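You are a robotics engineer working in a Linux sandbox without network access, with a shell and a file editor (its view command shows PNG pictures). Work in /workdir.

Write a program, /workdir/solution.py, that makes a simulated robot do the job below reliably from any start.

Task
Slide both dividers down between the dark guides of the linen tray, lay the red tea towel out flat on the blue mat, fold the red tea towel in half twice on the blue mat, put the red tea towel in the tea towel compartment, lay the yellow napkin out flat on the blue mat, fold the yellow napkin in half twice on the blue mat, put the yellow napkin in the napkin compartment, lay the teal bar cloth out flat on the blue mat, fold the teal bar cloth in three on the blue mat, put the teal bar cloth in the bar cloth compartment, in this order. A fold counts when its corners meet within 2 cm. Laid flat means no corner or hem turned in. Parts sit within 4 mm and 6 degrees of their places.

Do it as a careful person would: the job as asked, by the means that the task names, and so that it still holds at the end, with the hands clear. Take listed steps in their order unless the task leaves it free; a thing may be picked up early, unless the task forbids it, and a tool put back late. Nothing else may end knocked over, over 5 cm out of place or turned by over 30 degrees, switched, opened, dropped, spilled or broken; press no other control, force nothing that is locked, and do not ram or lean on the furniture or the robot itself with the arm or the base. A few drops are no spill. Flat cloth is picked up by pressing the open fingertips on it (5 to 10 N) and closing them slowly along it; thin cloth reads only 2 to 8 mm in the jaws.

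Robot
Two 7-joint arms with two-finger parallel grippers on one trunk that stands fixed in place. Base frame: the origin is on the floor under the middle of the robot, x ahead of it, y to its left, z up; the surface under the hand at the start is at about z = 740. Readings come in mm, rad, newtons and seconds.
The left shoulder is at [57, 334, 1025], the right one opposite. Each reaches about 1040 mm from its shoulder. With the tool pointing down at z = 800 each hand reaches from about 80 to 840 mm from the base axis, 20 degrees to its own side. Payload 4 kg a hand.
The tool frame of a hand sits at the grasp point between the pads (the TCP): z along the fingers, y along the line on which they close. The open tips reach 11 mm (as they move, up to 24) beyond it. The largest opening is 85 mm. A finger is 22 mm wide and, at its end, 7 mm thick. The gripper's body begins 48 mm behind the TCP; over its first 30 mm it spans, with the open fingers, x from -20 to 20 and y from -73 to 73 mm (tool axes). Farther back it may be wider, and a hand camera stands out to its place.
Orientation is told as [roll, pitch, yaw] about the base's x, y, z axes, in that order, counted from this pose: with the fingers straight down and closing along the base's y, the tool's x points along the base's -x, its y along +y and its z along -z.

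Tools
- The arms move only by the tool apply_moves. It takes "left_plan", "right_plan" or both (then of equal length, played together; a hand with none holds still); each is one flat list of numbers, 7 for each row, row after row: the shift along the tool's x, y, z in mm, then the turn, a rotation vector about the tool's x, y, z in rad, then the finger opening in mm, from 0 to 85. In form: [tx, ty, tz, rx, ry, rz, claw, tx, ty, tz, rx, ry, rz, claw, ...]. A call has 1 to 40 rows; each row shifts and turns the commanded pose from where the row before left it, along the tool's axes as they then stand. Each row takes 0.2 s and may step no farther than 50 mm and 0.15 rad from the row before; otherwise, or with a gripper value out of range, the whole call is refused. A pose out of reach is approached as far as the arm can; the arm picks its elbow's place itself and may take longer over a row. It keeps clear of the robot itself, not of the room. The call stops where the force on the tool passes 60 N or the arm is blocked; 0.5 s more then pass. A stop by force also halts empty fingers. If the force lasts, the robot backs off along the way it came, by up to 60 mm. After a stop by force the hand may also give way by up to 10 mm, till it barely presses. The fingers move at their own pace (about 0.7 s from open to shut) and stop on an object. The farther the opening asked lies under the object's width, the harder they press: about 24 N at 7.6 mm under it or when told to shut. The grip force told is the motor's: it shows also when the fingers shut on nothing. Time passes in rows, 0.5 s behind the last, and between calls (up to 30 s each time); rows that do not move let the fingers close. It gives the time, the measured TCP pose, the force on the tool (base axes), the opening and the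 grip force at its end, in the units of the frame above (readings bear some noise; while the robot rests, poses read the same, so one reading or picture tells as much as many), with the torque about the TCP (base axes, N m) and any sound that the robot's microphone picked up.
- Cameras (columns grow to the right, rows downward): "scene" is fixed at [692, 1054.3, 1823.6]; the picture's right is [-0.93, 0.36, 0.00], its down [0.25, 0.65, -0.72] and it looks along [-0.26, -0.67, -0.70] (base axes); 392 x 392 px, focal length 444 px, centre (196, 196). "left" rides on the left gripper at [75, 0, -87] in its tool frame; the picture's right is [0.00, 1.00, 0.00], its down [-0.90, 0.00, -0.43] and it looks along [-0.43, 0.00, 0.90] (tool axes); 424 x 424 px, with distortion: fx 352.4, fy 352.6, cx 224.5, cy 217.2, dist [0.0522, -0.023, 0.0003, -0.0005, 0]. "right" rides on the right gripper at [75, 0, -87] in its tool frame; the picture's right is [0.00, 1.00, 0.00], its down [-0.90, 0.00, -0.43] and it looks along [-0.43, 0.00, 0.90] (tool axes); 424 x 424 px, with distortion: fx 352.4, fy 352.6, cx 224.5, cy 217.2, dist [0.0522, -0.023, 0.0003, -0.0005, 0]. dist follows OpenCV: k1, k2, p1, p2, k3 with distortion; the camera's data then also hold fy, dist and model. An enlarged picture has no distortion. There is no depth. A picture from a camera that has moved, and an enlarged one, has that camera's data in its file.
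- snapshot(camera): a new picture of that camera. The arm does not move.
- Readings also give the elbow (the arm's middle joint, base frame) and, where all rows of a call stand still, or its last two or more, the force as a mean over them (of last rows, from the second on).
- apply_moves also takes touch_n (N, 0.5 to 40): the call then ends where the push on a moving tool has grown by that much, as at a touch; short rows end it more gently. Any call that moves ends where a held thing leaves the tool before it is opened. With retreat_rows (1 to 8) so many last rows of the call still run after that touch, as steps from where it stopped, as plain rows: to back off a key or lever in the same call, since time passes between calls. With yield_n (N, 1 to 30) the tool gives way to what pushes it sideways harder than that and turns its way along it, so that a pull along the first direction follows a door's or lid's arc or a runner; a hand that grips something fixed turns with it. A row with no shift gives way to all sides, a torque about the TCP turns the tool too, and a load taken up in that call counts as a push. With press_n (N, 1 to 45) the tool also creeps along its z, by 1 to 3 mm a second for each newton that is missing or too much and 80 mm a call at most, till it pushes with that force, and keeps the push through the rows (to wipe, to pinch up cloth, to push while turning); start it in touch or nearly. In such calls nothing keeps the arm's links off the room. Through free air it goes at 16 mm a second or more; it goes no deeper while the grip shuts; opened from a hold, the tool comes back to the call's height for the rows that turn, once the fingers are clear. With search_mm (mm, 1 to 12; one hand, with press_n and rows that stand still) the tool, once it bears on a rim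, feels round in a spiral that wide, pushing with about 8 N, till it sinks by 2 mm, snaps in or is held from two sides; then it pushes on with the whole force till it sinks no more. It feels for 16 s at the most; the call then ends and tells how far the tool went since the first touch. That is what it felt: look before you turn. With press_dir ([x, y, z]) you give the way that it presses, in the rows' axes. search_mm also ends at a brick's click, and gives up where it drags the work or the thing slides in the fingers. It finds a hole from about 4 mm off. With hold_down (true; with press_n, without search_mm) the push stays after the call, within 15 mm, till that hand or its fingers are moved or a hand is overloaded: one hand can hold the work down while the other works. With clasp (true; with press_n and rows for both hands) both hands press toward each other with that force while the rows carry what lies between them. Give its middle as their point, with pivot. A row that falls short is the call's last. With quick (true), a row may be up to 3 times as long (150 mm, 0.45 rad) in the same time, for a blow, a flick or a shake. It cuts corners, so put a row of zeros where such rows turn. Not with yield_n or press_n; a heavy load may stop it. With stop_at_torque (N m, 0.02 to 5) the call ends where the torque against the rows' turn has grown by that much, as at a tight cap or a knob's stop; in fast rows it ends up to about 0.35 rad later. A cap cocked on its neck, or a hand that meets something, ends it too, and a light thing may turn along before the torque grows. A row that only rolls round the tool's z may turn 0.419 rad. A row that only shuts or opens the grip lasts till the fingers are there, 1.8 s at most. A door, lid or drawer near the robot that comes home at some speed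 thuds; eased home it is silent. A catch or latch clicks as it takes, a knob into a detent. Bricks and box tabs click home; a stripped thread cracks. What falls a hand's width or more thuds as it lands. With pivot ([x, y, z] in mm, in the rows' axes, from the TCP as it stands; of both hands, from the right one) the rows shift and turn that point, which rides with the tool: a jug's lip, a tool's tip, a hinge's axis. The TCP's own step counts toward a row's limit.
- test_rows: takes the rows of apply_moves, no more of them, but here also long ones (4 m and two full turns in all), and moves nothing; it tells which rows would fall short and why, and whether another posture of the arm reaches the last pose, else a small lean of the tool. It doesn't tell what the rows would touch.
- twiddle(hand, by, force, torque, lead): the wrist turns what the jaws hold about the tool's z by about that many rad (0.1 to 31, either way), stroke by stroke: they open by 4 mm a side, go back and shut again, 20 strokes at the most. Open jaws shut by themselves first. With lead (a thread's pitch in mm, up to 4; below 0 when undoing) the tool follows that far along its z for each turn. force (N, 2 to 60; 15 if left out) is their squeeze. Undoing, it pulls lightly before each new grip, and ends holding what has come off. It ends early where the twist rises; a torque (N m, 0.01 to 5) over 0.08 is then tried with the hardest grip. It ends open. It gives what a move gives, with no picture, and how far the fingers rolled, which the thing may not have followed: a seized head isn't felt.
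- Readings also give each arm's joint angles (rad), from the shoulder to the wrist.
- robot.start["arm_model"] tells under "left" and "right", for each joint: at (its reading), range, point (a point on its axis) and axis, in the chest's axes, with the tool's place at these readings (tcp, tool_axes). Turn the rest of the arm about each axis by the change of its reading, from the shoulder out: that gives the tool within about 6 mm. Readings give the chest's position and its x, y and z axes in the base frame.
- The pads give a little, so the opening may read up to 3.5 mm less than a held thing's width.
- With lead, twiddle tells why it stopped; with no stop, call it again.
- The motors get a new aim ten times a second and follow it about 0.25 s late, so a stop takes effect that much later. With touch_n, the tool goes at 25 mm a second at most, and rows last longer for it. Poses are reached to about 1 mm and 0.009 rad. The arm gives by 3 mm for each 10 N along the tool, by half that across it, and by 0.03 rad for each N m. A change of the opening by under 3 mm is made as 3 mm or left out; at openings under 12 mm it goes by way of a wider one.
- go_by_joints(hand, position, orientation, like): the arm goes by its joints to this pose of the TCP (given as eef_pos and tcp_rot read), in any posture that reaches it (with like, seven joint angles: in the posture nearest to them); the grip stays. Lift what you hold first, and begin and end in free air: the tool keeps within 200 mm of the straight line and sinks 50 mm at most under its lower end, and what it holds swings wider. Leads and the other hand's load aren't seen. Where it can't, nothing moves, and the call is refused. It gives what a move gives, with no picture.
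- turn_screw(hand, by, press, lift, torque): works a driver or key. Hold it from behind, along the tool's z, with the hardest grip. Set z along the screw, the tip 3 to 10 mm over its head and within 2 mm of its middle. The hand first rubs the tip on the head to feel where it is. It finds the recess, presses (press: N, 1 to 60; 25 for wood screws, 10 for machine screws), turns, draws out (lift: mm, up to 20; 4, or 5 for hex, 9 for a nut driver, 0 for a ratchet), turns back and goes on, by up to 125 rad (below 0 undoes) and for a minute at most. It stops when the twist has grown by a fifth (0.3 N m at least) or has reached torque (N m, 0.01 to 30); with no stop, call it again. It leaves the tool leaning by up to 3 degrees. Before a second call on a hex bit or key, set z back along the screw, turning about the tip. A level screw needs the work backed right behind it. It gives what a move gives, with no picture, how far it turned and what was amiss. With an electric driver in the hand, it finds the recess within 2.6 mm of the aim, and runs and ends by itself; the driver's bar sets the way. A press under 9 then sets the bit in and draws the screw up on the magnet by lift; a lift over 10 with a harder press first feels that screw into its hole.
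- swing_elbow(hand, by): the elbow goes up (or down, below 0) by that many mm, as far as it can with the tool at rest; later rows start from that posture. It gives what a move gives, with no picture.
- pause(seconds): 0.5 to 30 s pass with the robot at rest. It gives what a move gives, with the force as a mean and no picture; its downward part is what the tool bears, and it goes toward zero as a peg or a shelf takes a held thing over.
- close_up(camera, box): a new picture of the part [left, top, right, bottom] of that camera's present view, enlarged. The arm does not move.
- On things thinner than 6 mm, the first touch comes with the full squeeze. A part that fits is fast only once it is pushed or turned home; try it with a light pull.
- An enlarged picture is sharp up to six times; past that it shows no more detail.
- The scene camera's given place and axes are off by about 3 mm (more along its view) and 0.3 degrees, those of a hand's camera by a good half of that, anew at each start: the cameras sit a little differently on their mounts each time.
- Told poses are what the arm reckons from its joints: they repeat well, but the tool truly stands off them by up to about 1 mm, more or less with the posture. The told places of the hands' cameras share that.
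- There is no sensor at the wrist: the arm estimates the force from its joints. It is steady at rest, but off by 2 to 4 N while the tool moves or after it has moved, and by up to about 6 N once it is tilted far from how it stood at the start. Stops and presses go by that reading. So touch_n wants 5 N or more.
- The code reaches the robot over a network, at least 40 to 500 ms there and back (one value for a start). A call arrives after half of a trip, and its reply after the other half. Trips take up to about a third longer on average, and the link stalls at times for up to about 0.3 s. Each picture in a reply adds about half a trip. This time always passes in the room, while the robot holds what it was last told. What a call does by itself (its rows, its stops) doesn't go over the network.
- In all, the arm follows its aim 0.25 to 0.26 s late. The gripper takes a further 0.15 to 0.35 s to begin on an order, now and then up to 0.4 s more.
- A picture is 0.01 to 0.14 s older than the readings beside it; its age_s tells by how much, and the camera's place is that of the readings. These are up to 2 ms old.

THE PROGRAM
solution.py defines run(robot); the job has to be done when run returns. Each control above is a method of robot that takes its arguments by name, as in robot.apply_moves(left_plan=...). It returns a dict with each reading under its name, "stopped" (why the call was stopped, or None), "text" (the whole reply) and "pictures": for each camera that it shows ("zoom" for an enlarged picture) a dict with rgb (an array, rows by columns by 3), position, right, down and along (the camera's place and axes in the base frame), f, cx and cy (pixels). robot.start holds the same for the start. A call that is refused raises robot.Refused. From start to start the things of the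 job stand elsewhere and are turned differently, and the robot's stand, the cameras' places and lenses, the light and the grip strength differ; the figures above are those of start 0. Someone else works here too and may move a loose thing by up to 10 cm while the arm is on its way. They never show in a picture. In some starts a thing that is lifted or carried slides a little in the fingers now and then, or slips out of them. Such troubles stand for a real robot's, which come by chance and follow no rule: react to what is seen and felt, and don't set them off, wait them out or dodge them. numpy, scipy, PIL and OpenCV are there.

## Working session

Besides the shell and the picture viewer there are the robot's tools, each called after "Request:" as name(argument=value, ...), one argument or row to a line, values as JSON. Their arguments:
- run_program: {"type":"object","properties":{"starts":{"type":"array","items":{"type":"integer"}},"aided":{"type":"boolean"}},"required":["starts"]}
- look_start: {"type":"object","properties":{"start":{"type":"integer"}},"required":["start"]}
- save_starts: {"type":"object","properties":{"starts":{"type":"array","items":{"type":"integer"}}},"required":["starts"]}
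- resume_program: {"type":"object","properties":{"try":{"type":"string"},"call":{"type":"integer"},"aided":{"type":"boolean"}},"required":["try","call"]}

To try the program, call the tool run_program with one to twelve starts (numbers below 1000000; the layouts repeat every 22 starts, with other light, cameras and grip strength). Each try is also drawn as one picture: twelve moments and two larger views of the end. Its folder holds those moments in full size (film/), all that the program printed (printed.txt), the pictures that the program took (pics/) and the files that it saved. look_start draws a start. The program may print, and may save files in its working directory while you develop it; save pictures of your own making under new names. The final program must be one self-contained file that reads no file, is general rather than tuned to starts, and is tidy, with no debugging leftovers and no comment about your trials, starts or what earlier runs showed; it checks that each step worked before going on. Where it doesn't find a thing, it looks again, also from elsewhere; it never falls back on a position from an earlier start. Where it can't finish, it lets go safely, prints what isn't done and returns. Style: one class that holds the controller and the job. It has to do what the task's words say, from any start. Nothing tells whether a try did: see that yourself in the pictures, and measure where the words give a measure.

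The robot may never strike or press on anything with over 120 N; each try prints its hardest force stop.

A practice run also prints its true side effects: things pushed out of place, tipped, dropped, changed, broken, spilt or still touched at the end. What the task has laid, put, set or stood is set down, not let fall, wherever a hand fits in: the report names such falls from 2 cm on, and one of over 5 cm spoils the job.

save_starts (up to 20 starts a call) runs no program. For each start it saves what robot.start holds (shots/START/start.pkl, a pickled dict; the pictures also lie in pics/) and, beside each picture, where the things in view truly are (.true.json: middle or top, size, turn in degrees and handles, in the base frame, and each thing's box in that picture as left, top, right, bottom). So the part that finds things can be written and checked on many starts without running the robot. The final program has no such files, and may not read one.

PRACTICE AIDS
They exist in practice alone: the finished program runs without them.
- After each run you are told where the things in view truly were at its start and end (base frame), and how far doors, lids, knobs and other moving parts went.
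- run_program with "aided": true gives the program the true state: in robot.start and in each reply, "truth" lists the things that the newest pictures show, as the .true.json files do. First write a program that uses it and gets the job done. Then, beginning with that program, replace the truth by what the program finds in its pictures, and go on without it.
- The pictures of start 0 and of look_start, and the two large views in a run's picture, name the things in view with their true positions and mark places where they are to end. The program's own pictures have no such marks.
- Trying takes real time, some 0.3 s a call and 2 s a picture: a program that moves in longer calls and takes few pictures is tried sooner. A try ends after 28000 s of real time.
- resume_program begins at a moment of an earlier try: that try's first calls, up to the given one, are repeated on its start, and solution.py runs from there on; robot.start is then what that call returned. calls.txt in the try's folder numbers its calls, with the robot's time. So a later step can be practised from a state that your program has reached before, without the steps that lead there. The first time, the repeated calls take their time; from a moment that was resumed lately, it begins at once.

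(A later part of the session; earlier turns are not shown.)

```bash
cd /workdir; cat dev/dbg.py; cat dev/sum2.sh
```

```text
"""Logging wrapper around the job class (development only)."""
import os, time, pickle, traceback, functools
import numpy as np
import job
from job import *
np.set_printoptions(precision=2, suppress=True, linewidth=200)
def short(v):
        if 'outline' in v: return f"<shape area {v['area']} whole {v['whole']} mid {np.round(v['middle'])}>"
        if 'rgb' in v: return '<pic>'
        return '{' + ', '.join(f'{k}: {short(x)}' for k, x in v.items()) + '}'
    if isinstance(v, (list, tuple)): return '[' + ', '.join(short(x) for x in v[:8]) + ']'
    if isinstance(v, (float, np.floating)): return f'{v:.2f}'
    return str(v)
class Spy:
    def __init__(s, robot, owner): s._r = robot; s._o = owner; s.start = robot.start; s.Refused = robot.Refused; s.calls = 0
    def __getattr__(s, name):
        f = getattr(s._r, name)
        def call(**kw):
            s.calls += 1
            if 'open_in_air' in s._o.stack and 'lay_out' not in s._o.stack and time.time() - s._o.t0 > s._o.limit: raise TimeUp
            try: r = f(**kw)
            except s.Refused as e:
                s._o.log('REFUSED', name, e); raise
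            if r.get('pictures') and r.get('truth'): s._o.truth = r['truth']
            if name not in ('snapshot', 'close_up'):
                notes = [l[:170] for l in r['text'].split('\n') if not l.startswith(('left_', 'right_', 'time_s', 'chest', 'every row')) and 'joints allow' not in l]
                n = max([len(kw.get(h + '_plan', [])) // 7 for h in HANDS])
                hs = [h for h in HANDS if h + '_plan' in kw or kw.get('hand') == h]
                st = [f"{h[0]}{np.round(r[h + '_eef_pos']).astype(int)} w{r[h + '_gripper_width']} F{np.round(r[h + '_force'], 1)} j{np.round(r[h + '_joint angles'], 1)}" for h in hs if h + '_eef_pos' in r]
                if 'press_n' in kw or 'touch_n' in kw: st += [f"M{np.round(r[h + '_moment'], 2)} R{np.round(np.array(r[h + '_tcp_rot'][:2]) * 1000)} G{r[h + '_grasp_force']}" for h in hs]
                if 'time_s' in r: s._o.now = r['time_s']
                s._o.log('    .', name[:5], n, {k: v for k, v in kw.items() if k in ('touch_n', 'press_n', 'quick', 'yield_n', 'search_mm')} or '', *st, *notes)
            return r
        return call
TRACE = "corners_meet choose_corner take_tip do_cloth is_put_away hang_up take_corner hand_over trace_hem lay_out open_in_air find_cloth scoop lift_in_half fold_end_over fold_in_three carry_strip slide carry find_mat fetch drag_out lay_by_two stretch pinch look_at_mat spread fold fold_over give_up_hold put_away fit_divider tray_at dividers_in take_divider stand_divider turn_on_edge slide_in is_seated tray_has_moved".split()
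class Debug(LinenJob):
    def __init__(s, robot):
        s.limit = 1e9; s.t0 = time.time(); s.now = 0; s.truth = robot.start.get('truth'); s.nshot = 0; s.depth = 0; s.stack = []
        super().__init__(Spy(robot, s))
        for name in dir(LinenJob):
            if name in TRACE: setattr(s, name, s.traced(name, getattr(s, name)))
    def traced(s, name, f):
        def g(*a, **k):
            s.log('>', name, *[short(x[0] if isinstance(x, list) and x and isinstance(x[0], dict) else x) for x in a]); s.stack.append(name)
            try: r = f(*a, **k)
            finally: s.stack.pop()
            if name == 'look_at_mat' and r:
                s.log('  T', s.true(a[0], True))
                with open(f'look{s.nshot:03d}.pkl', 'wb') as fh: pickle.dump(dict(colour=a[0], shape={k: v for k, v in r.items() if k != 'pic'}, truth=s.true(a[0]), level=s.level, mat=s.mat, shots=(s.nshot - 1, s.nshot)), fh)
            if name == 'look_at_mat' and r:
                q, m = quad_of(r['outline']); s.log('  Q', np.round(q).astype(int).tolist(), 'sides', np.round(np.linalg.norm(q - np.roll(q, 1, 0), axis=1)), 'misfit %.1f' % m, 'blunt', np.array([np.linalg.norm(r['outline'] - c, axis=1).min() for c in q]).round(1))
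            elif r is not None: s.log('<', name, short(r))
            return r
        return g
    def true(s, name, brief=False):
        r = [t for t in s.truth or [] if name in t['name']]
        if not r: return None
        return (r[0].get('lies_open'), r[0].get('top_z'), np.array(r[0]['own_corners']).astype(int).tolist()) if brief else r[0]
    def log(s, *a):
        with open('log.txt', 'a') as f: print(f"[{getattr(getattr(s, 'robot', None), 'calls', 0):3d} {s.now:5.0f} {time.time() - s.t0:4.0f}]", *a, file=f)
    def develop(s, pic, camera):
        out = super().develop(pic, camera); s.nshot += 1
        with open(f"shot{s.nshot:03d}_{s.stack[-1] if s.stack else ''}.pkl", 'wb') as f:
            pickle.dump(dict(pic={k: v for k, v in out.items() if k != 'tint'}, truth=s.truth, level=s.level, mat=s.mat, pose={h: s.pose(h) for h in HANDS}), f)
        return out
def start_number(): return int(os.getcwd().split('start')[-1].split('_')[0])
def guarded(c, f):
    try: f()
    except Exception as e:
        c.log('EXC', traceback.format_exc()); print('EXC', repr(e))

def save_state(c):
    with open('state.pkl', 'wb') as f: pickle.dump({k: getattr(c, k) for k in ('mat', 'mat_turn', 'level', 'mount', 'tray', 'obstacles')}, f)
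def load_state(c, run):
    c.__dict__.update({k: v for k, v in pickle.load(open(f'/workdir/runs/{run}/state.pkl', 'rb')).items() if k != 'tray_in_scene'}); c.tray_as_shown = c.tray

def peek(c, tag, cams):
    import cv2
    ims = []
    for cam in cams:
        r = c.robot.snapshot(camera=cam); ims.append(cv2.resize(r['pictures'][cam]['rgb'], (424, 424)))
    c.npeek = getattr(c, 'npeek', 0) + 1
    if len(cams) == 1 and cams[0] in HANDS:
        p = r['pictures'][cams[0]]; u = np.array([p['right'][2], p['down'][2]])
        if np.linalg.norm(u) > .45: ims = [np.ascontiguousarray(np.rot90(ims[0], int(np.round(np.arctan2(u[0], -u[1]) / (np.pi / 2)))))]
    im = np.clip(np.vstack(ims) * 1.3, 0, 255).astype(np.uint8); cv2.putText(im, tag, (5, 20), 0, .7, (255, 255, 255), 2)
    cv2.imwrite(f'peek{c.npeek:02d}.png', im[..., ::-1])

def zoom(c, hand, P, tag, half=55, yaw=None, lean=0.5, height=60):
    """Close look at point P from a slant."""
    import cv2
    yaw = SIDE[hand] * OUTWARD if yaw is None else yaw
    cam = -heading(yaw)
    pose = pose_at(np.asarray(P[:2]) + cam * 75, c.level + height, yaw, lean * cam)
    c.travel(eased({hand: pose})[0], 85)
    r = c.robot.snapshot(camera=hand); pic = r['pictures'][hand]
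    u = project(pic, np.array([P[0], P[1], c.level + 5.]))
    s = half * pic['f'] / np.linalg.norm(pic['position'] - [P[0], P[1], c.level])
    M = np.array([[2 * s / 424, 0, u[0] - s], [0, 2 * s / 424, u[1] - s]])
    im = cv2.warpAffine(pic['rgb'], M, (424, 424), flags=cv2.WARP_INVERSE_MAP | cv2.INTER_CUBIC)
    c.npeek = getattr(c, 'npeek', 0) + 1
    im = np.clip(im * 1.3, 0, 255).astype(np.uint8); cv2.putText(im, tag, (5, 25), 0, .9, (255, 255, 255), 2)
    cv2.imwrite(f'peek{c.npeek:02d}.png', im[..., ::-1])
def corners(c, colour, cam='scene'):
    c.robot.snapshot(camera=cam); return np.array(c.true(colour)['own_corners'])
def shear(q):
    a = q[1] - q[0] + q[2] - q[3]; b = q[3] - q[0] + q[2] - q[1]; return np.degrees(np.arcsin(unit(a[:2]) @ unit(b[:2])))
def report(c, colour, tag):
    s = c.look_at_mat(colour); T = c.true(colour); P = np.array(T['own_corners']); q = quad_of(s['outline'])[0]
    d = np.linalg.norm(P[:, None, :2] - P[None, :, :2], axis=2)
    c.log('RES', tag, P.astype(int).tolist(), 'top', T['top_z'], 'open', T['lies_open'], 'shear %.1f' % shear(q) if T['lies_open'] > .7 else np.sort(d + 999 * np.eye(4), 1)[:, 0].round() if T['lies_open'] > .4 else d.max().round())
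    return q
def pk(c, colour, tag, cams=HANDS): peek(c, tag, cams); c.log('PK', tag, c.true(colour, True), c.width('left'), c.width('right'))
X, Y = np.array([1., 0]), np.array([0, 1.])
def truth_setup(c, robot):
    def rect(t): return cv2.boxPoints((tuple(t['centre'][:2]), tuple(t['size'][:2]), t['yaw']))
    T = {t['name']: t for t in robot.start['truth']}
    c.obstacles = [rect(T[k]) for k in ('divider rest',) if k in T] + [rect(t) for t in robot.start['truth'] if t['name'] == 'bamboo divider']
    for h in HANDS: c.take_posture(h)
    c.find_mat(); c.tray = c.tray_as_shown = np.r_[c.mat + [85, -420], 764, 0, 0, 0]; save_state(c)
def final(c, colour):
    c.travel(c.view_poses(['right'], c.compartment(colour), 30, 200), 85); pk(c, colour, 'view', ['right'])
    P = np.array(c.true(colour)['own_corners']); c.log('RES put', P.astype(int).tolist(), np.linalg.norm(P[:, None, :2] - P[None, :, :2], axis=2).max().round(), np.linalg.norm(P[:, None] - P[None], axis=2).max().round())
def hooks(c, colour, tags):
    def hook(tag):
        step = c.stack[0] if c.stack else ''
        if (step, tag) in tags or tag in tags: pk(c, colour, step[:5] + ' ' + tag, ['right' if step == 'carry' else 'left'])
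        return True
    c.hook = hook

def local(c, hand):
    P = np.array(c.true(c.colour)['own_corners']); p = c.pose(hand); L = (P - p[:3]) @ axes_of(p); k = np.linalg.norm(L, axis=1).argmin()
    return f"{hand[0]} w{c.width(hand)} c{k} {np.round(L[k]).astype(int).tolist()}"
def air_hooks(c, colour, peeks=('at tip', 'enter', 'down')):
    c.colour = colour
    def hook(tag, *a):
        if tag == 'view':
            with open(f'view{c.nshot:03d}.pkl', 'wb') as f: pickle.dump(a, f)
        elif tag == 'tip':
            P = np.array(c.true(colour)['own_corners']); k = np.linalg.norm(P - a[0], axis=1).argmin()
            c.log('RES tip', a[0].round(), 'c%d' % k, 'err', (a[0] - P[k]).round(), 'miss %.1f mf %.2f cost %.2f risk %.2f turn %.2f' % a[1:], 'z', np.sort(P[:, 2]).round())
        elif tag == 'choice': c.log('RES', tag, *[short(x) for x in a])
        elif tag == 'taut': peek(c, tag, HANDS); c.log('RES taut', short(a[0]), *[local(c, h) for h in HANDS])
        elif tag in ('at tip', 'slid', 'enter', 'over', 'down'):
            cam = a[0] if a else 'scene'
            if tag in peeks: peek(c, tag, [cam])
            elif tag == 'slid':
                c.log('RES slid', c.width(cam), round(c.pose(cam)[1] - c.pose(OTHER[cam])[1])); return True
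            else: return True
            c.log('RES', tag, *[local(c, h) for h in (HANDS if tag in ('down', 'over') else [OTHER[cam]] if tag == 'enter' else [cam])], c.true(colour, True))
        return True
    c.hook = hook


class TimeUp(BaseException): pass
def flow_hooks(c, limit, peeks=('at tip', 'down', 'in', 'end')):
    """Hooks for whole-flow batches; no new spreading attempt begins after the limit."""
    def spread_of(P, pairs=False):
        d = np.linalg.norm(P[:, None, :2] - P[None, :, :2], axis=2)
        return np.sort(d + 999 * np.eye(4), 1)[:, 0].round() if pairs else d.max().round()
    def hook(tag, *a):
        colour = getattr(c, 'colour', None)
        if tag == 'view':
            with open(f'view{c.nshot:03d}.pkl', 'wb') as f: pickle.dump(a, f)
        elif tag == 'tip':
            P = np.array(c.true(colour)['own_corners']); k = np.linalg.norm(P - a[0], axis=1).argmin()
            c.log('tip', a[0].round(), 'c%d' % k, 'err', (a[0] - P[k]).round(), 'miss %.1f mf %.2f cost %.2f risk %.2f turn %.2f' % a[1:], 'z', np.sort(P[:, 2]).round())
        elif tag in ('choice', 'flaws', 'pinched', 'shut', 'loose'): c.log('RES', tag, *[short(x) for x in a])
        elif tag == 'taut': c.log('RES taut', short(a[0]))
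        elif tag == 'slid': c.log('slid', c.width(a[0]), round(c.pose(a[0])[1] - c.pose(OTHER[a[0]])[1]))
        elif tag == 'ends': c.log('RES ends', *[short(np.round(x).astype(int).tolist()) for x in a], c.true(colour, True))
        elif tag == 'held': c.log('RES held', a[0], c.width(a[0]), c.reading[a[0] + '_grasp_force'])
        elif tag == 'put':
            P = np.array(c.true(colour)['own_corners']); c.log('RES put', colour, *[short(x) for x in a], c.true(colour, True), 'spread', spread_of(P))
        elif tag == 'meet':
            P = np.array(c.true(colour)['own_corners']); c.log('RES meet', colour, 'tray' if a[3] > c.level + 6 else 'mat', 'est %.1f' % a[0], 'spread', spread_of(P), 'tip', a[1].round(), P.astype(int).tolist())
            with open(f'meet{c.nshot:03d}.pkl', 'wb') as f: pickle.dump(dict(args=a, colour=colour, truth=c.true(colour), grey=c.grey['right'], shot=c.nshot, tray=c.tray), f)
        elif tag == 'stage':
            T = c.true(colour); P = np.array(T['own_corners']) if T else np.zeros((4, 3))
            c.log('RES stage', colour, a[0] if a[1] is not None else 'none', c.true(colour, True), 'pairs', spread_of(P, True), 'spread', spread_of(P))
        if tag in peeks and c.truth is not None:
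            step = c.stack[-1] if tag != 'in' else c.stack[-2]
            cams = [a[0]] if a else HANDS if tag == 'down' else ['right' if step == 'carry' else 'left']
            for cam in cams: peek(c, f'{step[:7]} {tag}', [cam])
            c.log('PK', c.npeek, step, tag, *[local(c, h) for h in cams], c.true(colour, True))
        return True
    c.hook = hook; c.limit = limit
    inner, do = c.open_in_air, c.do_cloth
    def open_in_air(shape, colour):
        if time.time() - c.t0 > limit - 360: raise TimeUp
        return inner(shape, colour)
    def do_cloth(colour):
        c.colour = colour; return do(colour)
    c.open_in_air, c.do_cloth = open_in_air, do_cloth

def counter(name='/workdir/dev/count.txt'):
    n = int(open(name).read()) if os.path.exists(name) else 0
    open(name, 'w').write(str(n + 1)); return n
def watch_pinch(c, cam):
    inner = c.work_fingers
    def work_fingers(*a):
        inner(*a); peek(c, 'pinched', [cam]); c.log('PK', c.npeek, 'pinched', c.width(OTHER[cam]), c.true(c.colour, True))
    c.work_fingers = work_fingers

def drop_test(c, n):
    """Let one divider fall into the tray on purpose, to practise getting it out."""
    rng = np.random.default_rng(n); inner, state = c.slide_in, dict(calls=0)
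    def slide_in(hold, seat, yaw):
        state['calls'] += 1
        if state['calls'] != 1 + n % 2: return inner(hold, seat, yaw)
        off = np.r_[rng.uniform(-25, 25), [0, 5, -8, 25, 60, 12][n // 2 % 6], 85]
        c.bring_divider('right', hold, seat + off, yaw + rng.normal(0, 0.06)); c.set_fingers(['right'], 9, 9, 30); c.nudge(['right'], [0, 0, 50]); c.grip['right'] = 0; c.set_fingers(['right'], 0)
        return False
    c.slide_in = slide_in

def corner_views(c, colour, tag):
    """Close pictures of the stack of corners, saved with the truth."""
    P = np.array(c.true(colour)['own_corners']); C = P.mean(0); out = []
    for az, lean in ((0, 0.0), (-0.5, 0.45)):
        yaw = -OUTWARD + az; cam = -heading(yaw)
        pose = pose_at(C[:2] + cam * (14 + 95 * lean), c.level + 75, yaw, lean * cam)
        c.travel(eased({'right': pose})[0], 85)
        pic = c.robot.snapshot(camera='right')['pictures']['right']
        u = project(pic, C); h = 48 * pic['f'] / np.linalg.norm(pic['position'] - C)
        box = [int(v) for v in np.clip([u[0] - h, u[1] - h, u[0] + h, u[1] + h], 0, 423)]
        z = c.robot.close_up(camera='right', box=box)['pictures']['zoom']
        out.append((pic, z))
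    c.ncorner = getattr(c, 'ncorner', 0) + 1
    pickle.dump(dict(pics=out, truth=c.true(colour), colour=colour, tag=tag, level=c.level, mount=c.mount), open(f'corner{c.ncorner:02d}.pkl', 'wb'))
    c.log('RES corner', c.ncorner)
class Again(Exception): pass
def carry_trials(c, n, variants):
    """Carry the folded cloth again and again, back onto the mat."""
    state = dict(k=n)
    c.compartment = lambda colour: np.array([455., c.mat[1] + dict(red=120, yellow=50)[colour] - 130])
    def put_away(colour, quad):
        corner_views(c, colour, 'fold')
        for k in range(7):
            if time.time() - c.t0 > c.limit: raise TimeUp
            quad = c.facing(quad, LEFTWARD); room = quad[2:, 1].mean() - footprint(c.tray, TRAY)[:, 1].max(); ok = False
            if room < 160: c.slide('left', quad[:2].mean(0) - 30 * LEFTWARD, quad[1] - quad[0], (178 - room) * LEFTWARD)
            else:
                state['k'] += 1; v = variants(state['k']); c.variant = dict(v, floor=0); c.log('RES variant', k, v); c.hook('stage', 2, quad)
                ok = c.carry(colour, quad, AHEAD)
            c.unwind(); shape = c.look_at_mat(colour)
            if shape is None: break
            quad = quad_of(shape['outline'])[0]; P = np.array(c.true(colour)['own_corners'])
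            if ok: c.hook('put', [excess_of(shape['outline'], np.array(CLOTHS[colour]['size']) / 2)]); corner_views(c, colour, 'put')
            c.last_seen = shape
            if np.linalg.norm(P[:, None, :2] - P[None, :, :2], axis=2).max() > 42: break
        raise Again
    c.put_away = put_away
#!/bin/bash
# sum2.sh RUN starts... : compact flow summary
r=$1; shift
for n in "$@"; do echo "=== $n"; python3 - /workdir/runs/${r}_start$n/log.txt <<'PY'
import sys, re
out = []; on = False; fl = ''
for l in open(sys.argv[1]):
    m = re.match(r'\[ *(\d+) +(\d+) +\d+\] (.*)', l)
    if not m: continue
    c, t, s = m.groups()
    if s.startswith('> do_cloth'): on = True; out.append(f'\n{t} {s[11:]}:')
    if not on: continue
    if s.startswith('> open_in_air'): out.append(f'\n  [{c}/{t}] air')
    elif s.startswith('< hang_up'): out.append('hang' + s[10])
    elif s.startswith('RES choice'): out.append('tip' + ('!' if 'sure: True' in s else '?'))
    elif s.startswith('< take_tip False'): out.append('MISS')
    elif s.startswith('< hand_over False'): out.append('OVERFAIL')
    elif s.startswith('> trace_hem'): out.append('tr')
    elif s.startswith('< trace_hem'): out[-1] += '=' + s[12:15]
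    elif s.startswith('< lay_out'): out.append('lay' + s[10])
    elif s.startswith('> give_up'): out.append('giveup')
    elif 'left the tool' in s: out.append('LEFT')
    elif s.startswith('RES flaws'): fl += s[10:].replace(' ', '')
    elif s.startswith('RES stage'):
        w = s.split(); out.append(f"\n     [{c}/{t}] S{w[3]} {w[4][1:-1]} {fl} {s[s.index('pairs'):]}"); fl = ''
    elif s.startswith('RES pinched'): out.append('p' + s[12:].replace(' ', ''))
    elif s.startswith('RES held'): out.append('held' + s.split()[3])
    elif s.startswith('RES meet'): out.append('MEET ' + ' '.join(s.split()[3:8]))
    elif s.startswith('> slide '): out.append('slide')
    elif s.startswith('RES put'): out.append('PUT ' + s[s.index('['):s.index(']') + 1] + ' ' + s[s.index('spread'):])
    elif s.startswith(('EXC', 'REFUSED', 'RES time')): out.append(s[:80])
print(' '.join(out))
PY
done
```

```bash
cd /workdir; cat dev/airstat.py; python3 dev/airstat.py '07[2-8]' red; ls runs | grep ^078
```

```text
import glob, re, sys, numpy as np
rows = []
for f in sorted(glob.glob('/workdir/runs/%s_*/log.txt' % sys.argv[1])):
    cur = None; prev = 'first'
    for l in open(f):
        m = re.match(r'\[ *(\d+) +(\d+) +\d+\] (.*)', l)
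        if not m: continue
        c, t, s = m.groups(); t = int(t)
        if s.startswith('> do_cloth'): prev = 'first'
        if s.startswith('> open_in_air'):
            cur = dict(run=f.split('/')[3], colour=s.split()[-1], t=t, seq=[], w=None, area=int(re.search(r'area (\d+)', s).group(1)), prev=prev)
        if cur is None: continue
        if s.startswith('RES pinched') and not cur['seq']: cur['w'] = float(s[13:-1].split(',')[0])
        elif s.startswith('RES choice'): cur['seq'].append('tip' + ('!' if 'sure: True' in s else '?'))
        elif s.startswith('< take_tip False'): cur['seq'].append('MISS')
        elif s.startswith('< hand_over False'): cur['seq'].append('OVER')
        elif s.startswith('> trace_hem'): cur['seq'].append('tr')
        elif s.startswith('< trace_hem'): cur['seq'][-1] += '=' + s[12:15]
        elif s.startswith('< lay_out'): cur['seq'].append('lay' + s[10])
        elif 'left the tool' in s: cur['seq'].append('L')
        elif s.startswith('RES stage'):
            w = s.split(); cur['ok'] = w[3] == '0'; cur['open'] = w[4][1:-1]; cur['dt'] = t - cur['t']; rows.append(cur); cur = None; prev = 'again'
for colour in ('red', 'yellow', 'teal'):
    R = [r for r in rows if r['colour'] == colour]
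    print(colour, len(R), 'ok', sum(r['ok'] for r in R), 'time', sum(r['dt'] for r in R))
    if colour in sys.argv[2:]:
        for r in sorted(R, key=lambda r: r['w'] or 0): print('  ', r['run'][:3], r['run'][9:], r['prev'][0], r['area'] // 1000, r['w'], r['dt'], 'OK' if r['ok'] else '--', r['open'], ' '.join(r['seq']))
red 90 ok 31 time 21530
   074 128 a 87 1.7 475 -- 0.18 tip! tr tr=273 tr L L tr tip? tip! MISS tip! MISS
   077 158 a 101 1.9 251 OK 0.99 tip! tr=273 tr=412 layT
   078 186 a 76 1.9 200 -- 0.97 tip! tr=273 tr=412 layT
   078 186 a 107 1.9 203 -- 0.94 tip! tr=273 tr=412 layT
   078 189 a 108 1.9 181 -- 0.97 tip! tr=412 layT
   078 189 a 110 1.9 243 -- 0.94 tip! tr=273 tr L L=412 layT
   078 189 a 108 1.9 229 -- 0.77 tip! tr=273 tr=412 layT
   078 189 a 86 1.9 202 -- 0.96 tip! tr=412 layT
   076 151 a 107 2.0 128 OK 0.97 tip! tr=412 layT
   076 153 f 28 2.0 335 OK 0.97 tip! tr=273 tr L L tr=412 layT
   076 153 a 105 2.0 311 OK 0.99 tip! tr=273 tr=412 layT
   077 165 a 105 2.0 110 -- 0.98 tip! tr=412 layT
   077 165 a 111 2.0 350 OK 0.98 tip! MISS tip! tr=273 tr tr L tip! tr=412 layT
   078 173 a 98 2.0 88 -- 0.2 
   074 120 a 29 2.1 247 -- 0.96 tip! tr=273 tr L=412 layT
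   074 120 a 107 2.1 376 OK 0.99 tip! tr=273 tr L tr L=412 layT
   075 134 a 109 2.1 407 -- 0.81 tip? tip! tr L L tr=273 tr L tr=412 layT
   078 177 a 101 2.1 213 OK 1.0 tip! tr=273 tr=412 layT
   078 177 a 29 2.1 226 OK 0.98 tip! tr=273 tr=412 layT
   075 135 f 29 2.2 325 -- 0.87 tip? tip! tr=273 tr=412 layT
   078 189 f 26 2.2 265 -- 0.28 tip! tip! tr=273 L OVER
   074 120 f 28 2.3 115 OK 0.98 tip! tr=412 layT
   074 124 f 26 2.3 298 OK 1.0 tip! tr=273 tr tr L=412 layT
   076 146 a 107 2.3 212 OK 0.98 tip! tr=273 tr=412 layT
   075 138 f 29 2.4 358 -- 0.25 tip! tr=273 tr tr
   077 158 a 107 2.4 364 -- 0.9 tip! tr tr tip! tr=273 tr=412 layT
   078 186 f 28 2.4 329 -- 0.71 tip! MISS tip! MISS tip! tr L=273 tr=412 layT
   078 175 f 28 2.5 220 OK 0.99 tip! tr=273 tr L=412 layT
   075 134 f 28 2.7 142 -- 0.18 tip?
   076 151 f 26 2.7 146 -- 0.15 tip! MISS
   077 156 f 28 2.7 483 -- 0.17 tip! tr=273 tr tr L tip! MISS tip! MISS tip! MISS
   077 158 f 26 2.7 367 -- 0.96 tip! tr=273 tr L tr=412 layT
   077 161 f 29 2.8 78 -- 0.14 
   077 165 f 28 2.8 208 OK 0.98 tip! tr L L=273 tr=412 layT
   075 142 f 28 2.9 189 -- 0.17 tip?
   076 144 a 20 2.9 336 -- 0.95 tip! tip! tr=273 tr tr=412 layT
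   078 169 f 26 2.9 253 OK 1.0 tip! tr=273 tr L=412 layT
   076 146 f 26 3.0 87 -- 0.16 
   075 140 f 30 3.1 545 OK 1.0 tip? tip? MISS tip? MISS tip! tr=273 tr L L L tr=412 layT
   078 173 a 29 3.1 91 -- 0.17 
   075 133 f 26 3.2 255 OK 0.95 tip! tr=273 tr=412 layT
   077 161 a 11 3.2 247 OK 0.99 tip! tr=273 tr=412 layT
   077 163 a 29 3.2 206 -- 0.16 tip! tip! MISS
   078 170 a 30 3.2 86 -- 0.19 
   078 175 a 17 3.2 251 OK 1.0 tip! MISS tip! tr=273 tr=412 layT
   078 177 f 27 3.3 350 -- 0.9 tip! tr tr=273 tr=412 layT
   074 122 f 27 3.6 714 OK 1.0 tip! tr L tr=273 tr tr tip? tip? MISS tip! tr=412 layT
   074 126 f 26 3.6 368 -- 0.95 tip? tip! tr=273 tr tr=412 layT
   074 128 f 26 3.6 336 -- 0.78 tip? MISS tip? tip? MISS tip! tr L=412 layT
   076 144 f 27 3.6 368 -- 0.21 tip! tr=273 tr L L tr L
   077 163 a 15 3.6 164 -- 0.2 tip!
   078 175 a 28 3.6 163 -- 0.18 tip!
   074 130 a 29 4.0 252 -- 0.16 tip? tip? MISS tip? MISS tip? MISS
   075 136 a 16 4.0 284 -- 0.18 tip? tip? tip? tip?
   076 151 a 14 4.1 84 -- 0.2 
   074 123 f 26 4.4 257 -- 0.16 tip? tip! MISS tip? MISS tip? MISS
   075 136 f 26 4.4 81 -- 0.19 
   078 172 f 26 4.5 299 -- 0.97 tip! tr tr=273 tr=412 layT
   076 146 a 14 4.6 291 -- 0.96 tip! tr=273 tr L L tr=412 layT
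   075 141 f 27 4.8 279 OK 0.99 tip! tr L=273 tr L L tr=412 layT
   077 163 f 26 4.8 212 OK 0.99 tip! tr=273 tr=412 layT
   078 189 a 29 4.8 140 OK 0.97 tip! tr=412 layT
   075 132 f 26 4.9 216 OK 1.0 tip! tr=273 tr=412 layT
   076 151 a 18 5.1 170 -- 0.96 tip! tr=412 layT
   078 170 f 26 5.2 209 OK 0.98 tip! tr=273 tr=412 layT
   078 171 f 25 5.3 220 OK 0.99 tip! tr=273 tr L=412 layT
   075 136 a 17 5.6 224 -- 0.17 tip? tip? MISS tip? MISS tip? MISS
   076 149 f 25 5.6 193 OK 0.99 tip! tr=273 tr L=412 layT
   078 169 a 13 5.6 108 -- 0.16 
   078 169 a 15 5.6 112 -- 0.16 
   078 173 f 26 5.9 299 OK 0.98 tip! tr=273 tr L L tr=412 layT
   078 173 a 16 5.9 94 -- 0.16 
   077 165 a 28 6.0 92 -- 0.2 
   078 170 a 19 6.0 92 -- 0.13 
   078 169 a 16 6.1 134 -- 0.96 tip! tr=412 layT
   078 175 a 29 6.1 176 -- 0.64 tip! tr=412 layT
   075 134 a 18 6.3 196 -- 0.97 tip! tr=273 tr=412 layT
   074 130 f 25 6.4 343 OK 0.99 tip? MISS tip? tip! tr=273 tr L=412 layT
   075 132 a 30 6.4 273 -- 0.17 tip? tip? tip? MISS tip?
   078 169 a 30 6.4 105 -- 0.15 
   078 169 a 15 6.4 118 -- 0.13 
   076 149 f 32 6.5 183 OK 0.96 tip! tr=273 tr=412 layT
   078 173 a 14 6.7 343 -- 0.88 tip! tr L tr=273 tr=412 layT
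   076 149 f 28 6.8 311 -- 0.64 tip! tr=273 tr=412 layT
   075 142 a 17 7.0 281 -- 0.11 tip? MISS tip? tip? MISS tip? MISS
   075 138 a 25 7.1 206 OK 0.98 tip! tr=273 tr=412 layT
   077 156 a 16 7.1 185 -- 0.14 tip! tr tr
   077 161 a 28 7.6 170 -- 0.17 tip!
   077 161 a 16 8.8 198 OK 0.99 tip! tr=273 tr=412 layT
   078 177 a 50 9.9 406 -- 0.17 tip! tr=273 tr tr
yellow 56 ok 49 time 11290
teal 14 ok 13 time 2975
078_start168
078_start169
078_start170
078_start171
078_start172
078_start173
078_start174
078_start175
078_start177
078_start182
078_start186
078_start189
```

```bash
cd /workdir; dev/sum2.sh 078 $(ls runs | grep ^078 | sed 's/.*start//' | grep -E '^[0-9]+$') | awk '/^===/{print} /^[0-9]+ (red|yellow|teal)/{on=($2=="red:")} on' | cut -c1-260
```

```text
=== 168
1223 red: 
  [677/1225] air p[2.90] hangl tip! tr=273 tr tr RES time up giveup
=== 169
=== 169

285 red: 
  [154/288] air p[2.90] hangl tip! tr=273 tr LEFT=412 layT 
     [245/541] S0 1.0 [0.54,0.42,0.35,0.33] pairs [275. 275. 277. 277.] spread 502.0 p[2.40,2.90] 
     [257/571] S1 0.51 [17.03,0.49,0.57,13.65][0.84,0.30,0.88] pairs [2. 2. 4. 4.] spread 419.0 p[2.90] held2.4 
     [282/622] S2 0.27 [9.41,0.46,25.43][0.88,0.46,1.05] pairs [2. 2. 4. 4.] spread 9.0 MEET mat est 2.6 spread 9.0 slide 
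     [295/648] S2 0.27 [1.11,0.42,1.17] pairs [3. 3. 4. 4.] spread 9.0 MEET mat est 4.0 spread 9.0 p[3.20] held4.5 PUT [0.35, 0.38, -0.96] spread 20.0 PUT [0.00, 0.31, -0.96] spread 20.0 MEET tray est 19.5 spread 20.0 
  [333/726] air p[6.40] hangr giveup 
     [390/831] Snone 0.15 [30.23,2.84,3.33,24.00] pairs [14.  8.  8. 74.] spread 91.0 
  [390/831] air p[6.40] hangl giveup 
     [451/949] Snone 0.13 [30.95,2.78,3.06,28.89] pairs [13. 12. 12. 52.] spread 78.0 
  [451/949] air p[5.60] hangl giveup 
     [512/1057] Snone 0.16 [30.10,2.09,3.07,26.96] pairs [ 1.  1.  4. 16.] spread 17.0 
  [512/1057] air p[5.60] hangl giveup 
     [565/1169] Snone 0.16 [29.74,2.59,3.54,23.85] pairs [30. 30. 58. 63.] spread 88.0 
  [565/1169] air p[6.10] hangl tip! tr=412 layT 
     [615/1303] Snone 0.96 [0.72,1.00,0.71,1.09] pairs [270. 270. 269. 269.] spread 486.0 
  [615/1303] air p[5.10] hangl tip! tr tr RES time up giveup
=== 170
=== 170

853 red: 
  [414/855] air p[5.20] hangl tip! tr=273 tr=412 layT 
     [484/1064] S0 0.98 [0.46,0.63,0.83,0.55] pairs [277. 277. 269. 269.] spread 499.0 p[2.40,2.80] 
     [496/1094] S1 0.5 [18.21,1.67,0.75,14.47][0.52,1.04,0.46] pairs [8. 8. 2. 2.] spread 417.0 p[3.20] held2.4 
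     [521/1142] S2 0.26 [9.87,1.48,26.18][0.05,1.48,0.76] pairs [9. 7. 3. 3.] spread 12.0 MEET mat est 14.7 spread 12.0 slide 
     [534/1167] S2 0.26 [0.13,0.29,0.87] pairs [9. 8. 3. 3.] spread 13.0 MEET mat est 14.6 spread 13.0 p[4.00] held4.8 PUT [0.02, 0.10, -0.58] spread 24.0 PUT [0.15, 0.24, -0.58] spread 24.0 MEET tray est 27.2 spread 24.0 
  [572/1236] air p[3.20] hangr giveup 
     [625/1322] Snone 0.19 [28.85,1.60,2.35,26.63] pairs [19. 19. 14. 14.] spread 71.0 
  [625/1322] air p[6.00] hangl giveup 
     [682/1414] Snone 0.13 [31.06,1.57,1.40,29.07] pairs [ 5.  5. 34. 34.] spread 74.0 RES time up giveup
=== 171
=== 171

271 red: 
  [160/275] air p[5.30] hangl tip! tr=273 tr LEFT=412 layT 
     [233/495] S0 0.99 [0.50,0.60,0.61,0.41] pairs [274. 274. 277. 277.] spread 504.0 p[2.40,2.40] 
     [245/521] S1 0.51 [17.47,0.68,0.78,13.97][0.34,0.42,0.63] pairs [ 5.  5. 10. 10.] spread 422.0 p[7.90] held2.4 
     [270/570] S2 0.26 [9.85,0.47,25.97][0.00,0.47,0.82] pairs [ 4.  4.  4. 10.] spread 13.0 MEET mat est 5.3 spread 13.0 slide 
     [283/595] S2 0.26 [0.21,0.33,0.77] pairs [ 4.  4.  4. 10.] spread 14.0 MEET mat est 5.7 spread 14.0 p[6.70] held4.1 PUT [0.05, 0.20, -2.19] spread 11.0 PUT [0.04, 0.19, -2.18] spread 11.0 MEET tray est 5.6 spread 11.0 
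=== 172
961 red: 
  [455/963] air p[4.50] hangl tip! tr tr=273 tr=412 layT 
     [544/1262] Snone 0.97 [0.86,1.12,1.09,0.84] pairs [275. 275. 274. 274.] spread 501.0 
  [544/1262] air p[2.00] hangl tip! tr=273 tr LEFT tr RES time up giveup
=== 173
=== 173

186 red: 
  [112/188] air p[5.90] hangl tip! tr=273 tr LEFT LEFT tr=412 layT 
     [203/487] S0 0.98 [0.35,0.85,0.64,0.38] pairs [274. 274. 269. 269.] spread 495.0 p[2.50,2.50] 
     [215/509] S1 0.51 [17.25,0.47,0.43,13.76][0.58,0.29,0.69] pairs [4. 4. 6. 6.] spread 417.0 p[8.10] held2.5 
     [240/551] Snone 0.27 [9.33,0.68,25.77][1.04,0.68,1.91] pairs [15.  7.  6.  6.] spread 23.0 
  [240/551] air p[3.10] hangl giveup 
     [297/642] Snone 0.17 [29.78,2.61,4.16,26.14] pairs [43. 43. 11. 11.] spread 105.0 
  [297/642] air p[5.90] hangl giveup 
     [354/736] Snone 0.16 [30.42,2.73,2.68,24.78] pairs [98. 87. 48. 48.] spread 159.0 
  [354/736] air p[6.70] hangl tip! tr LEFT tr=273 tr=412 layT 
     [452/1079] Snone 0.88 [4.35,1.05,1.01,3.25] pairs [211. 211. 255. 255.] spread 465.0 
  [452/1079] air p[2.00] hangl giveup 
     [505/1167] Snone 0.2 [28.35,2.45,2.99,24.93] pairs [55. 81. 23. 23.] spread 117.0 
  [505/1167] air p[2.50] hangl tip! tr=273 tr LEFT tr tip! RES time up giveup
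=== 174
=== 174

=== 175
136 red: 
  [96/140] air p[2.50] hangl tip! tr=273 tr LEFT=412 layT 
     [179/360] S0 0.99 [0.22,0.56,0.65,0.28] pairs [275. 275. 277. 277.] spread 498.0 p[2.50,2.50] 
     [192/387] S1 0.5 [17.60,0.68,0.62,13.90][0.18,0.42,0.52] pairs [2. 2. 6. 6.] spread 417.0 p[2.50] held2.5 
     [217/430] S2 0.27 [9.62,1.24,25.95][0.45,1.24,1.71] pairs [24. 12.  6.  6.] spread 28.0 MEET mat est 28.5 spread 28.0 
  [220/432] air p[3.60] hangl tip! giveup 
     [313/595] Snone 0.18 [29.58,3.01,4.09,24.74] pairs [11. 11. 21. 21.] spread 86.0 
  [313/595] air p[3.20] hangl tip! MISS tip! tr=273 tr=412 layT 
     [435/846] S0 1.0 [0.32,0.32,0.39,0.28] pairs [275. 275. 275. 275.] spread 495.0 p[2.20,2.50] 
     [448/872] S1 0.49 [18.38,0.97,0.89,14.65][0.71,0.60,0.38] pairs [8. 8. 9. 9.] spread 418.0 p[2.90] held2.5 
     [473/915] S2 0.26 [10.18,0.33,26.01][0.66,0.33,0.30] pairs [10.  7. 10.  7.] spread 18.0 MEET mat est 14.2 spread 18.0 slide 
     [486/938] S2 0.26 [0.63,0.28,0.37] pairs [10.  7. 11.  7.] spread 18.0 MEET mat est 14.4 spread 18.0 p[5.00] held3.6 PUT [0.18, 0.14, -1.88] spread 25.0 PUT [0.16, 0.30, -1.50] spread 25.0 MEET tray est 21.0 spread 25.0 
  [524/1000] air p[6.10] hangr tip! tr=412 layT 
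     [592/1176] Snone 0.64 [13.09,4.10,7.31,12.95] pairs [147. 147. 254. 254.] spread 489.0 
  [592/1176] air p[3.60] hangl tip! tip! tr RES time up giveup
=== 177
=== 177

146 red: 
  [95/149] air p[3.30] hangl tip! tr tr=273 tr=412 layT 
     [208/499] Snone 0.9 [3.57,3.15,0.61,2.98] pairs [275. 275. 221. 221.] spread 479.0 
  [208/499] air p[2.10] hangl tip! tr=273 tr=412 layT 
     [275/712] S0 1.0 [0.12,0.37,0.38,0.22] pairs [277. 277. 275. 275.] spread 501.0 p[2.40,2.40] 
     [287/738] S1 0.5 [17.75,0.61,0.51,14.03][0.01,0.38,0.36] pairs [6. 6. 2. 2.] spread 418.0 p[9.60] held2.4 
     [312/782] Snone 0.27 [9.29,1.11,25.78][1.12,1.11,2.18] pairs [ 6.  6. 19.  7.] spread 27.0 
  [312/782] air p[2.10] hangl tip! tr=273 tr=412 layT 
     [397/1008] S0 0.98 [0.65,0.54,0.56,0.81] pairs [276. 276. 266. 266.] spread 492.0 p[2.40,2.40] 
     [410/1036] Snone 0.46 [19.41,1.64,1.02,16.79][1.89,1.02,0.38] pairs [ 6.  6. 14. 14.] spread 416.0 
  [410/1036] air p[9.90] hangl tip! tr=273 tr tr giveup 
     [544/1442] Snone 0.17 [30.08,1.95,2.43,26.89] pairs [63. 63. 20. 20.] spread 112.0 RES time up giveup
=== 182
=== 182

=== 186
761 red: 
  [402/764] air p[2.40] hangl tip! MISS tip! MISS tip! tr LEFT=273 tr=412 layT 
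     [551/1093] Snone 0.71 [11.07,3.13,1.16,14.61] pairs [273. 273. 114. 114.] spread 499.0 
  [551/1093] air p[1.90] hangl tip! tr=273 tr=412 layT 
     [619/1293] Snone 0.97 [1.44,0.70,0.77,1.21] pairs [272. 272. 272. 272.] spread 494.0 
  [619/1293] air p[1.90] hangl tip! tr=273 tr=412 layT 
     [690/1496] Snone 0.94 [2.49,1.32,0.89,1.81] pairs [273. 273. 266. 266.] spread 496.0 RES time up giveup
=== 189
=== 189

153 red: 
  [92/156] air p[2.20] hangl tip! tip! tr=273 LEFT OVERFAIL giveup 
     [209/421] Snone 0.28 [25.87,3.46,6.49,22.70] pairs [ 55.  55. 144. 123.] spread 303.0 
  [209/421] air p[4.80] hangl tip! tr=412 layT 
     [274/561] S0 0.97 [0.76,0.54,0.54,0.86] pairs [274. 274. 271. 271.] spread 490.0 p[5.20,3.00] giveup 
     [292/597] Snone 0.96 [1.24,0.86,0.90,1.24][18.89,0.54,16.33] pairs [258. 258. 271. 271.] spread 489.0 
  [292/597] air p[1.90] hangl tip! tr=412 layT 
     [369/778] Snone 0.97 [0.76,0.88,0.76,1.16] pairs [272. 272. 269. 269.] spread 494.0 
  [369/778] air p[1.90] hangl tip! tr=273 tr LEFT LEFT=412 layT 
     [454/1021] Snone 0.94 [1.38,0.99,0.40,1.34] pairs [270. 270. 266. 266.] spread 492.0 
  [454/1021] air p[1.90] hangl tip! tr=273 tr=412 layT 
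     [530/1250] Snone 0.77 [8.12,2.05,1.26,12.29] pairs [271. 271. 105. 105.] spread 494.0 
  [530/1250] air p[1.90] hangl tip! tr=412 layT 
     [604/1452] Snone 0.96 [1.12,1.22,0.71,1.39] pairs [266. 266. 273. 273.] spread 493.0 RES time up giveup
```

```bash
cd /workdir; cat dev/carr.py; python3 dev/carr.py '07[0-8]' 2>&1 | tail -70
```

```text
import glob, re, sys, numpy as np
def P(l): return np.array(eval(re.search(r'\[\[.*?\]\]', l).group()), float)
for f in sorted(glob.glob('/workdir/runs/078_*/log.txt')):
    s1 = s2 = None; mid = {}; done = False
    for l in open(f):
        if re.search(r'RES stage (red|yellow) 1', l): s1 = P(l); s2 = None
        elif re.search(r'RES stage (red|yellow) 2', l): s2 = P(l); mid = {}; done = False
        elif s2 is not None and 'PK' in l and '[[' in l:
            for t in ('raised', 'pinned', 'held', 'carry end', 'carry in'):
                if t in l: mid[t] = P(l)
        elif 'RES held right' in l: w = l.split()[-2:]
        elif re.search(r'RES put (red|yellow)', l) and s2 is not None and not done:
            done = True; q = P(l)
            # layers: right end stays (bottom two), left end goes on top; the far hem of fold 1 lies on top of the near one
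            order = np.argsort(s1[:, 1]); 
            lo = sorted(order[:2], key=lambda k: s1[k, 2]); hi = sorted(order[2:], key=lambda k: -s1[k, 2]); L = lo + hi
            def rel(A): return ' '.join('%3d,%3d' % tuple((A[k] - A[L[0]])[:2]) for k in L[1:])
            sp = lambda A: np.linalg.norm(A[:, None, :2] - A[None, :, :2], axis=2).max()
            print(f[14:17], f.split('start')[1][:3], l.split('put ')[1][0], '| mat', rel(s2), '| held', rel(mid['held']) if 'held' in mid else '', '| end', rel(mid['carry end']) if 'carry end' in mid else '', '| tray', rel(q), 'z', q[L, 2].astype(int) - 748, '%d>%d' % (sp(s2), sp(q)), *w)
078 168 y | mat   1,  8  -8,  6  -9,  9 | held  | end   1, 11  -9,  8  -2, 10 | tray   3, 11  -6,  9   3, 10 z [1 1 4 4] 12>11 2.9 23.8
078 169 r | mat  -2, -3  -8, -4  -8, -1 | held  | end  -5,  0  -2, -2   6,  2 | tray   4,-10   9,-10  18, -9 z [1 2 4 7] 8>20 4.5 24.5
078 170 y | mat  -3,  4  -6, 14   0,  5 | held  | end   1,  3  -2, 26  -4, 14 | tray  -1,  2   1, 23  -3, 12 z [1 3 4 2] 15>23 3.2 21.4
078 170 r | mat   2,  2  -8, -4  -4,  8 | held  | end  -2,  2  -7,  6   0, 23 | tray  -2,  2  -3,  1   2, 24 z [ 1  1 10  7] 12>24 4.8 22.2
078 171 r | mat  -1,-10  -4,-13  -7,-11 | held  | end  -3, -3  -6,  0 -10,  3 | tray   0,-11   0,-10  -3, -6 z [1 2 4 5] 13>11 4.1 32.2
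078 171 y | mat  -6,  8  -8,  8  -7, -6 | held  | end  -5,  8  10, 12  -4, -1 | tray  -6,  8   9, 11  -4, -1 z [1 1 5 3] 14>17 3.1 32.1
078 172 y | mat  -1,  1   3,-14   1, -2 | held  | end  -2,  4   0,-11  -3,  4 | tray  -2,  4   0, -9  -3,  6 z [ 3  2  6 11] 15>15 2.8 34.8
078 174 y | mat  -9, 12  -6, 18  -2,  0 | held  | end  -3,  3  12,  5  15,-16 | tray  -3,  3  14,  2  18,-21 z [1 1 4 1] 18>31 2.8 31.0
078 174 y | mat -24,  4 -30, 19 -34,  3 | held  | end -21, -1 -16, 17 -24, -5 | tray -17, -3 -14, 14 -18, -9 z [ 1  1 14  2] 35>23 2.8 31.2
078 175 r | mat -11,  3 -16, -8 -18,  2 | held  | end -11, -2 -17, -2 -20, 12 | tray -12,  4 -13,  0 -17, 18 z [1 1 3 5] 18>24 3.6 38.2
078 182 y | mat  -2,  2  -3,  3  -8, 13 | held  | end  -4, 10  -5, 10  -5, 19 | tray  -4,  8  -4,  7  -5, 19 z [ 5 11 12 10] 15>19 2.9 42.6
078 182 y | mat  -1,  1 -13, -1 -13,  9 | held  | end -13, 13 -32,  7 -21, 20 | tray   0, 15  -9,  4   4, 12 z [ 1  1 22 24] 15>15 2.9 43.5
078 186 y | mat  -1,  3  -2, -2  -3, 10 | held  | end  -3,  4  -4,  0   8,  9 | tray  -2,  2  -2, -3  10,  4 z [1 1 2 6] 12>13 2.9 39.3
```

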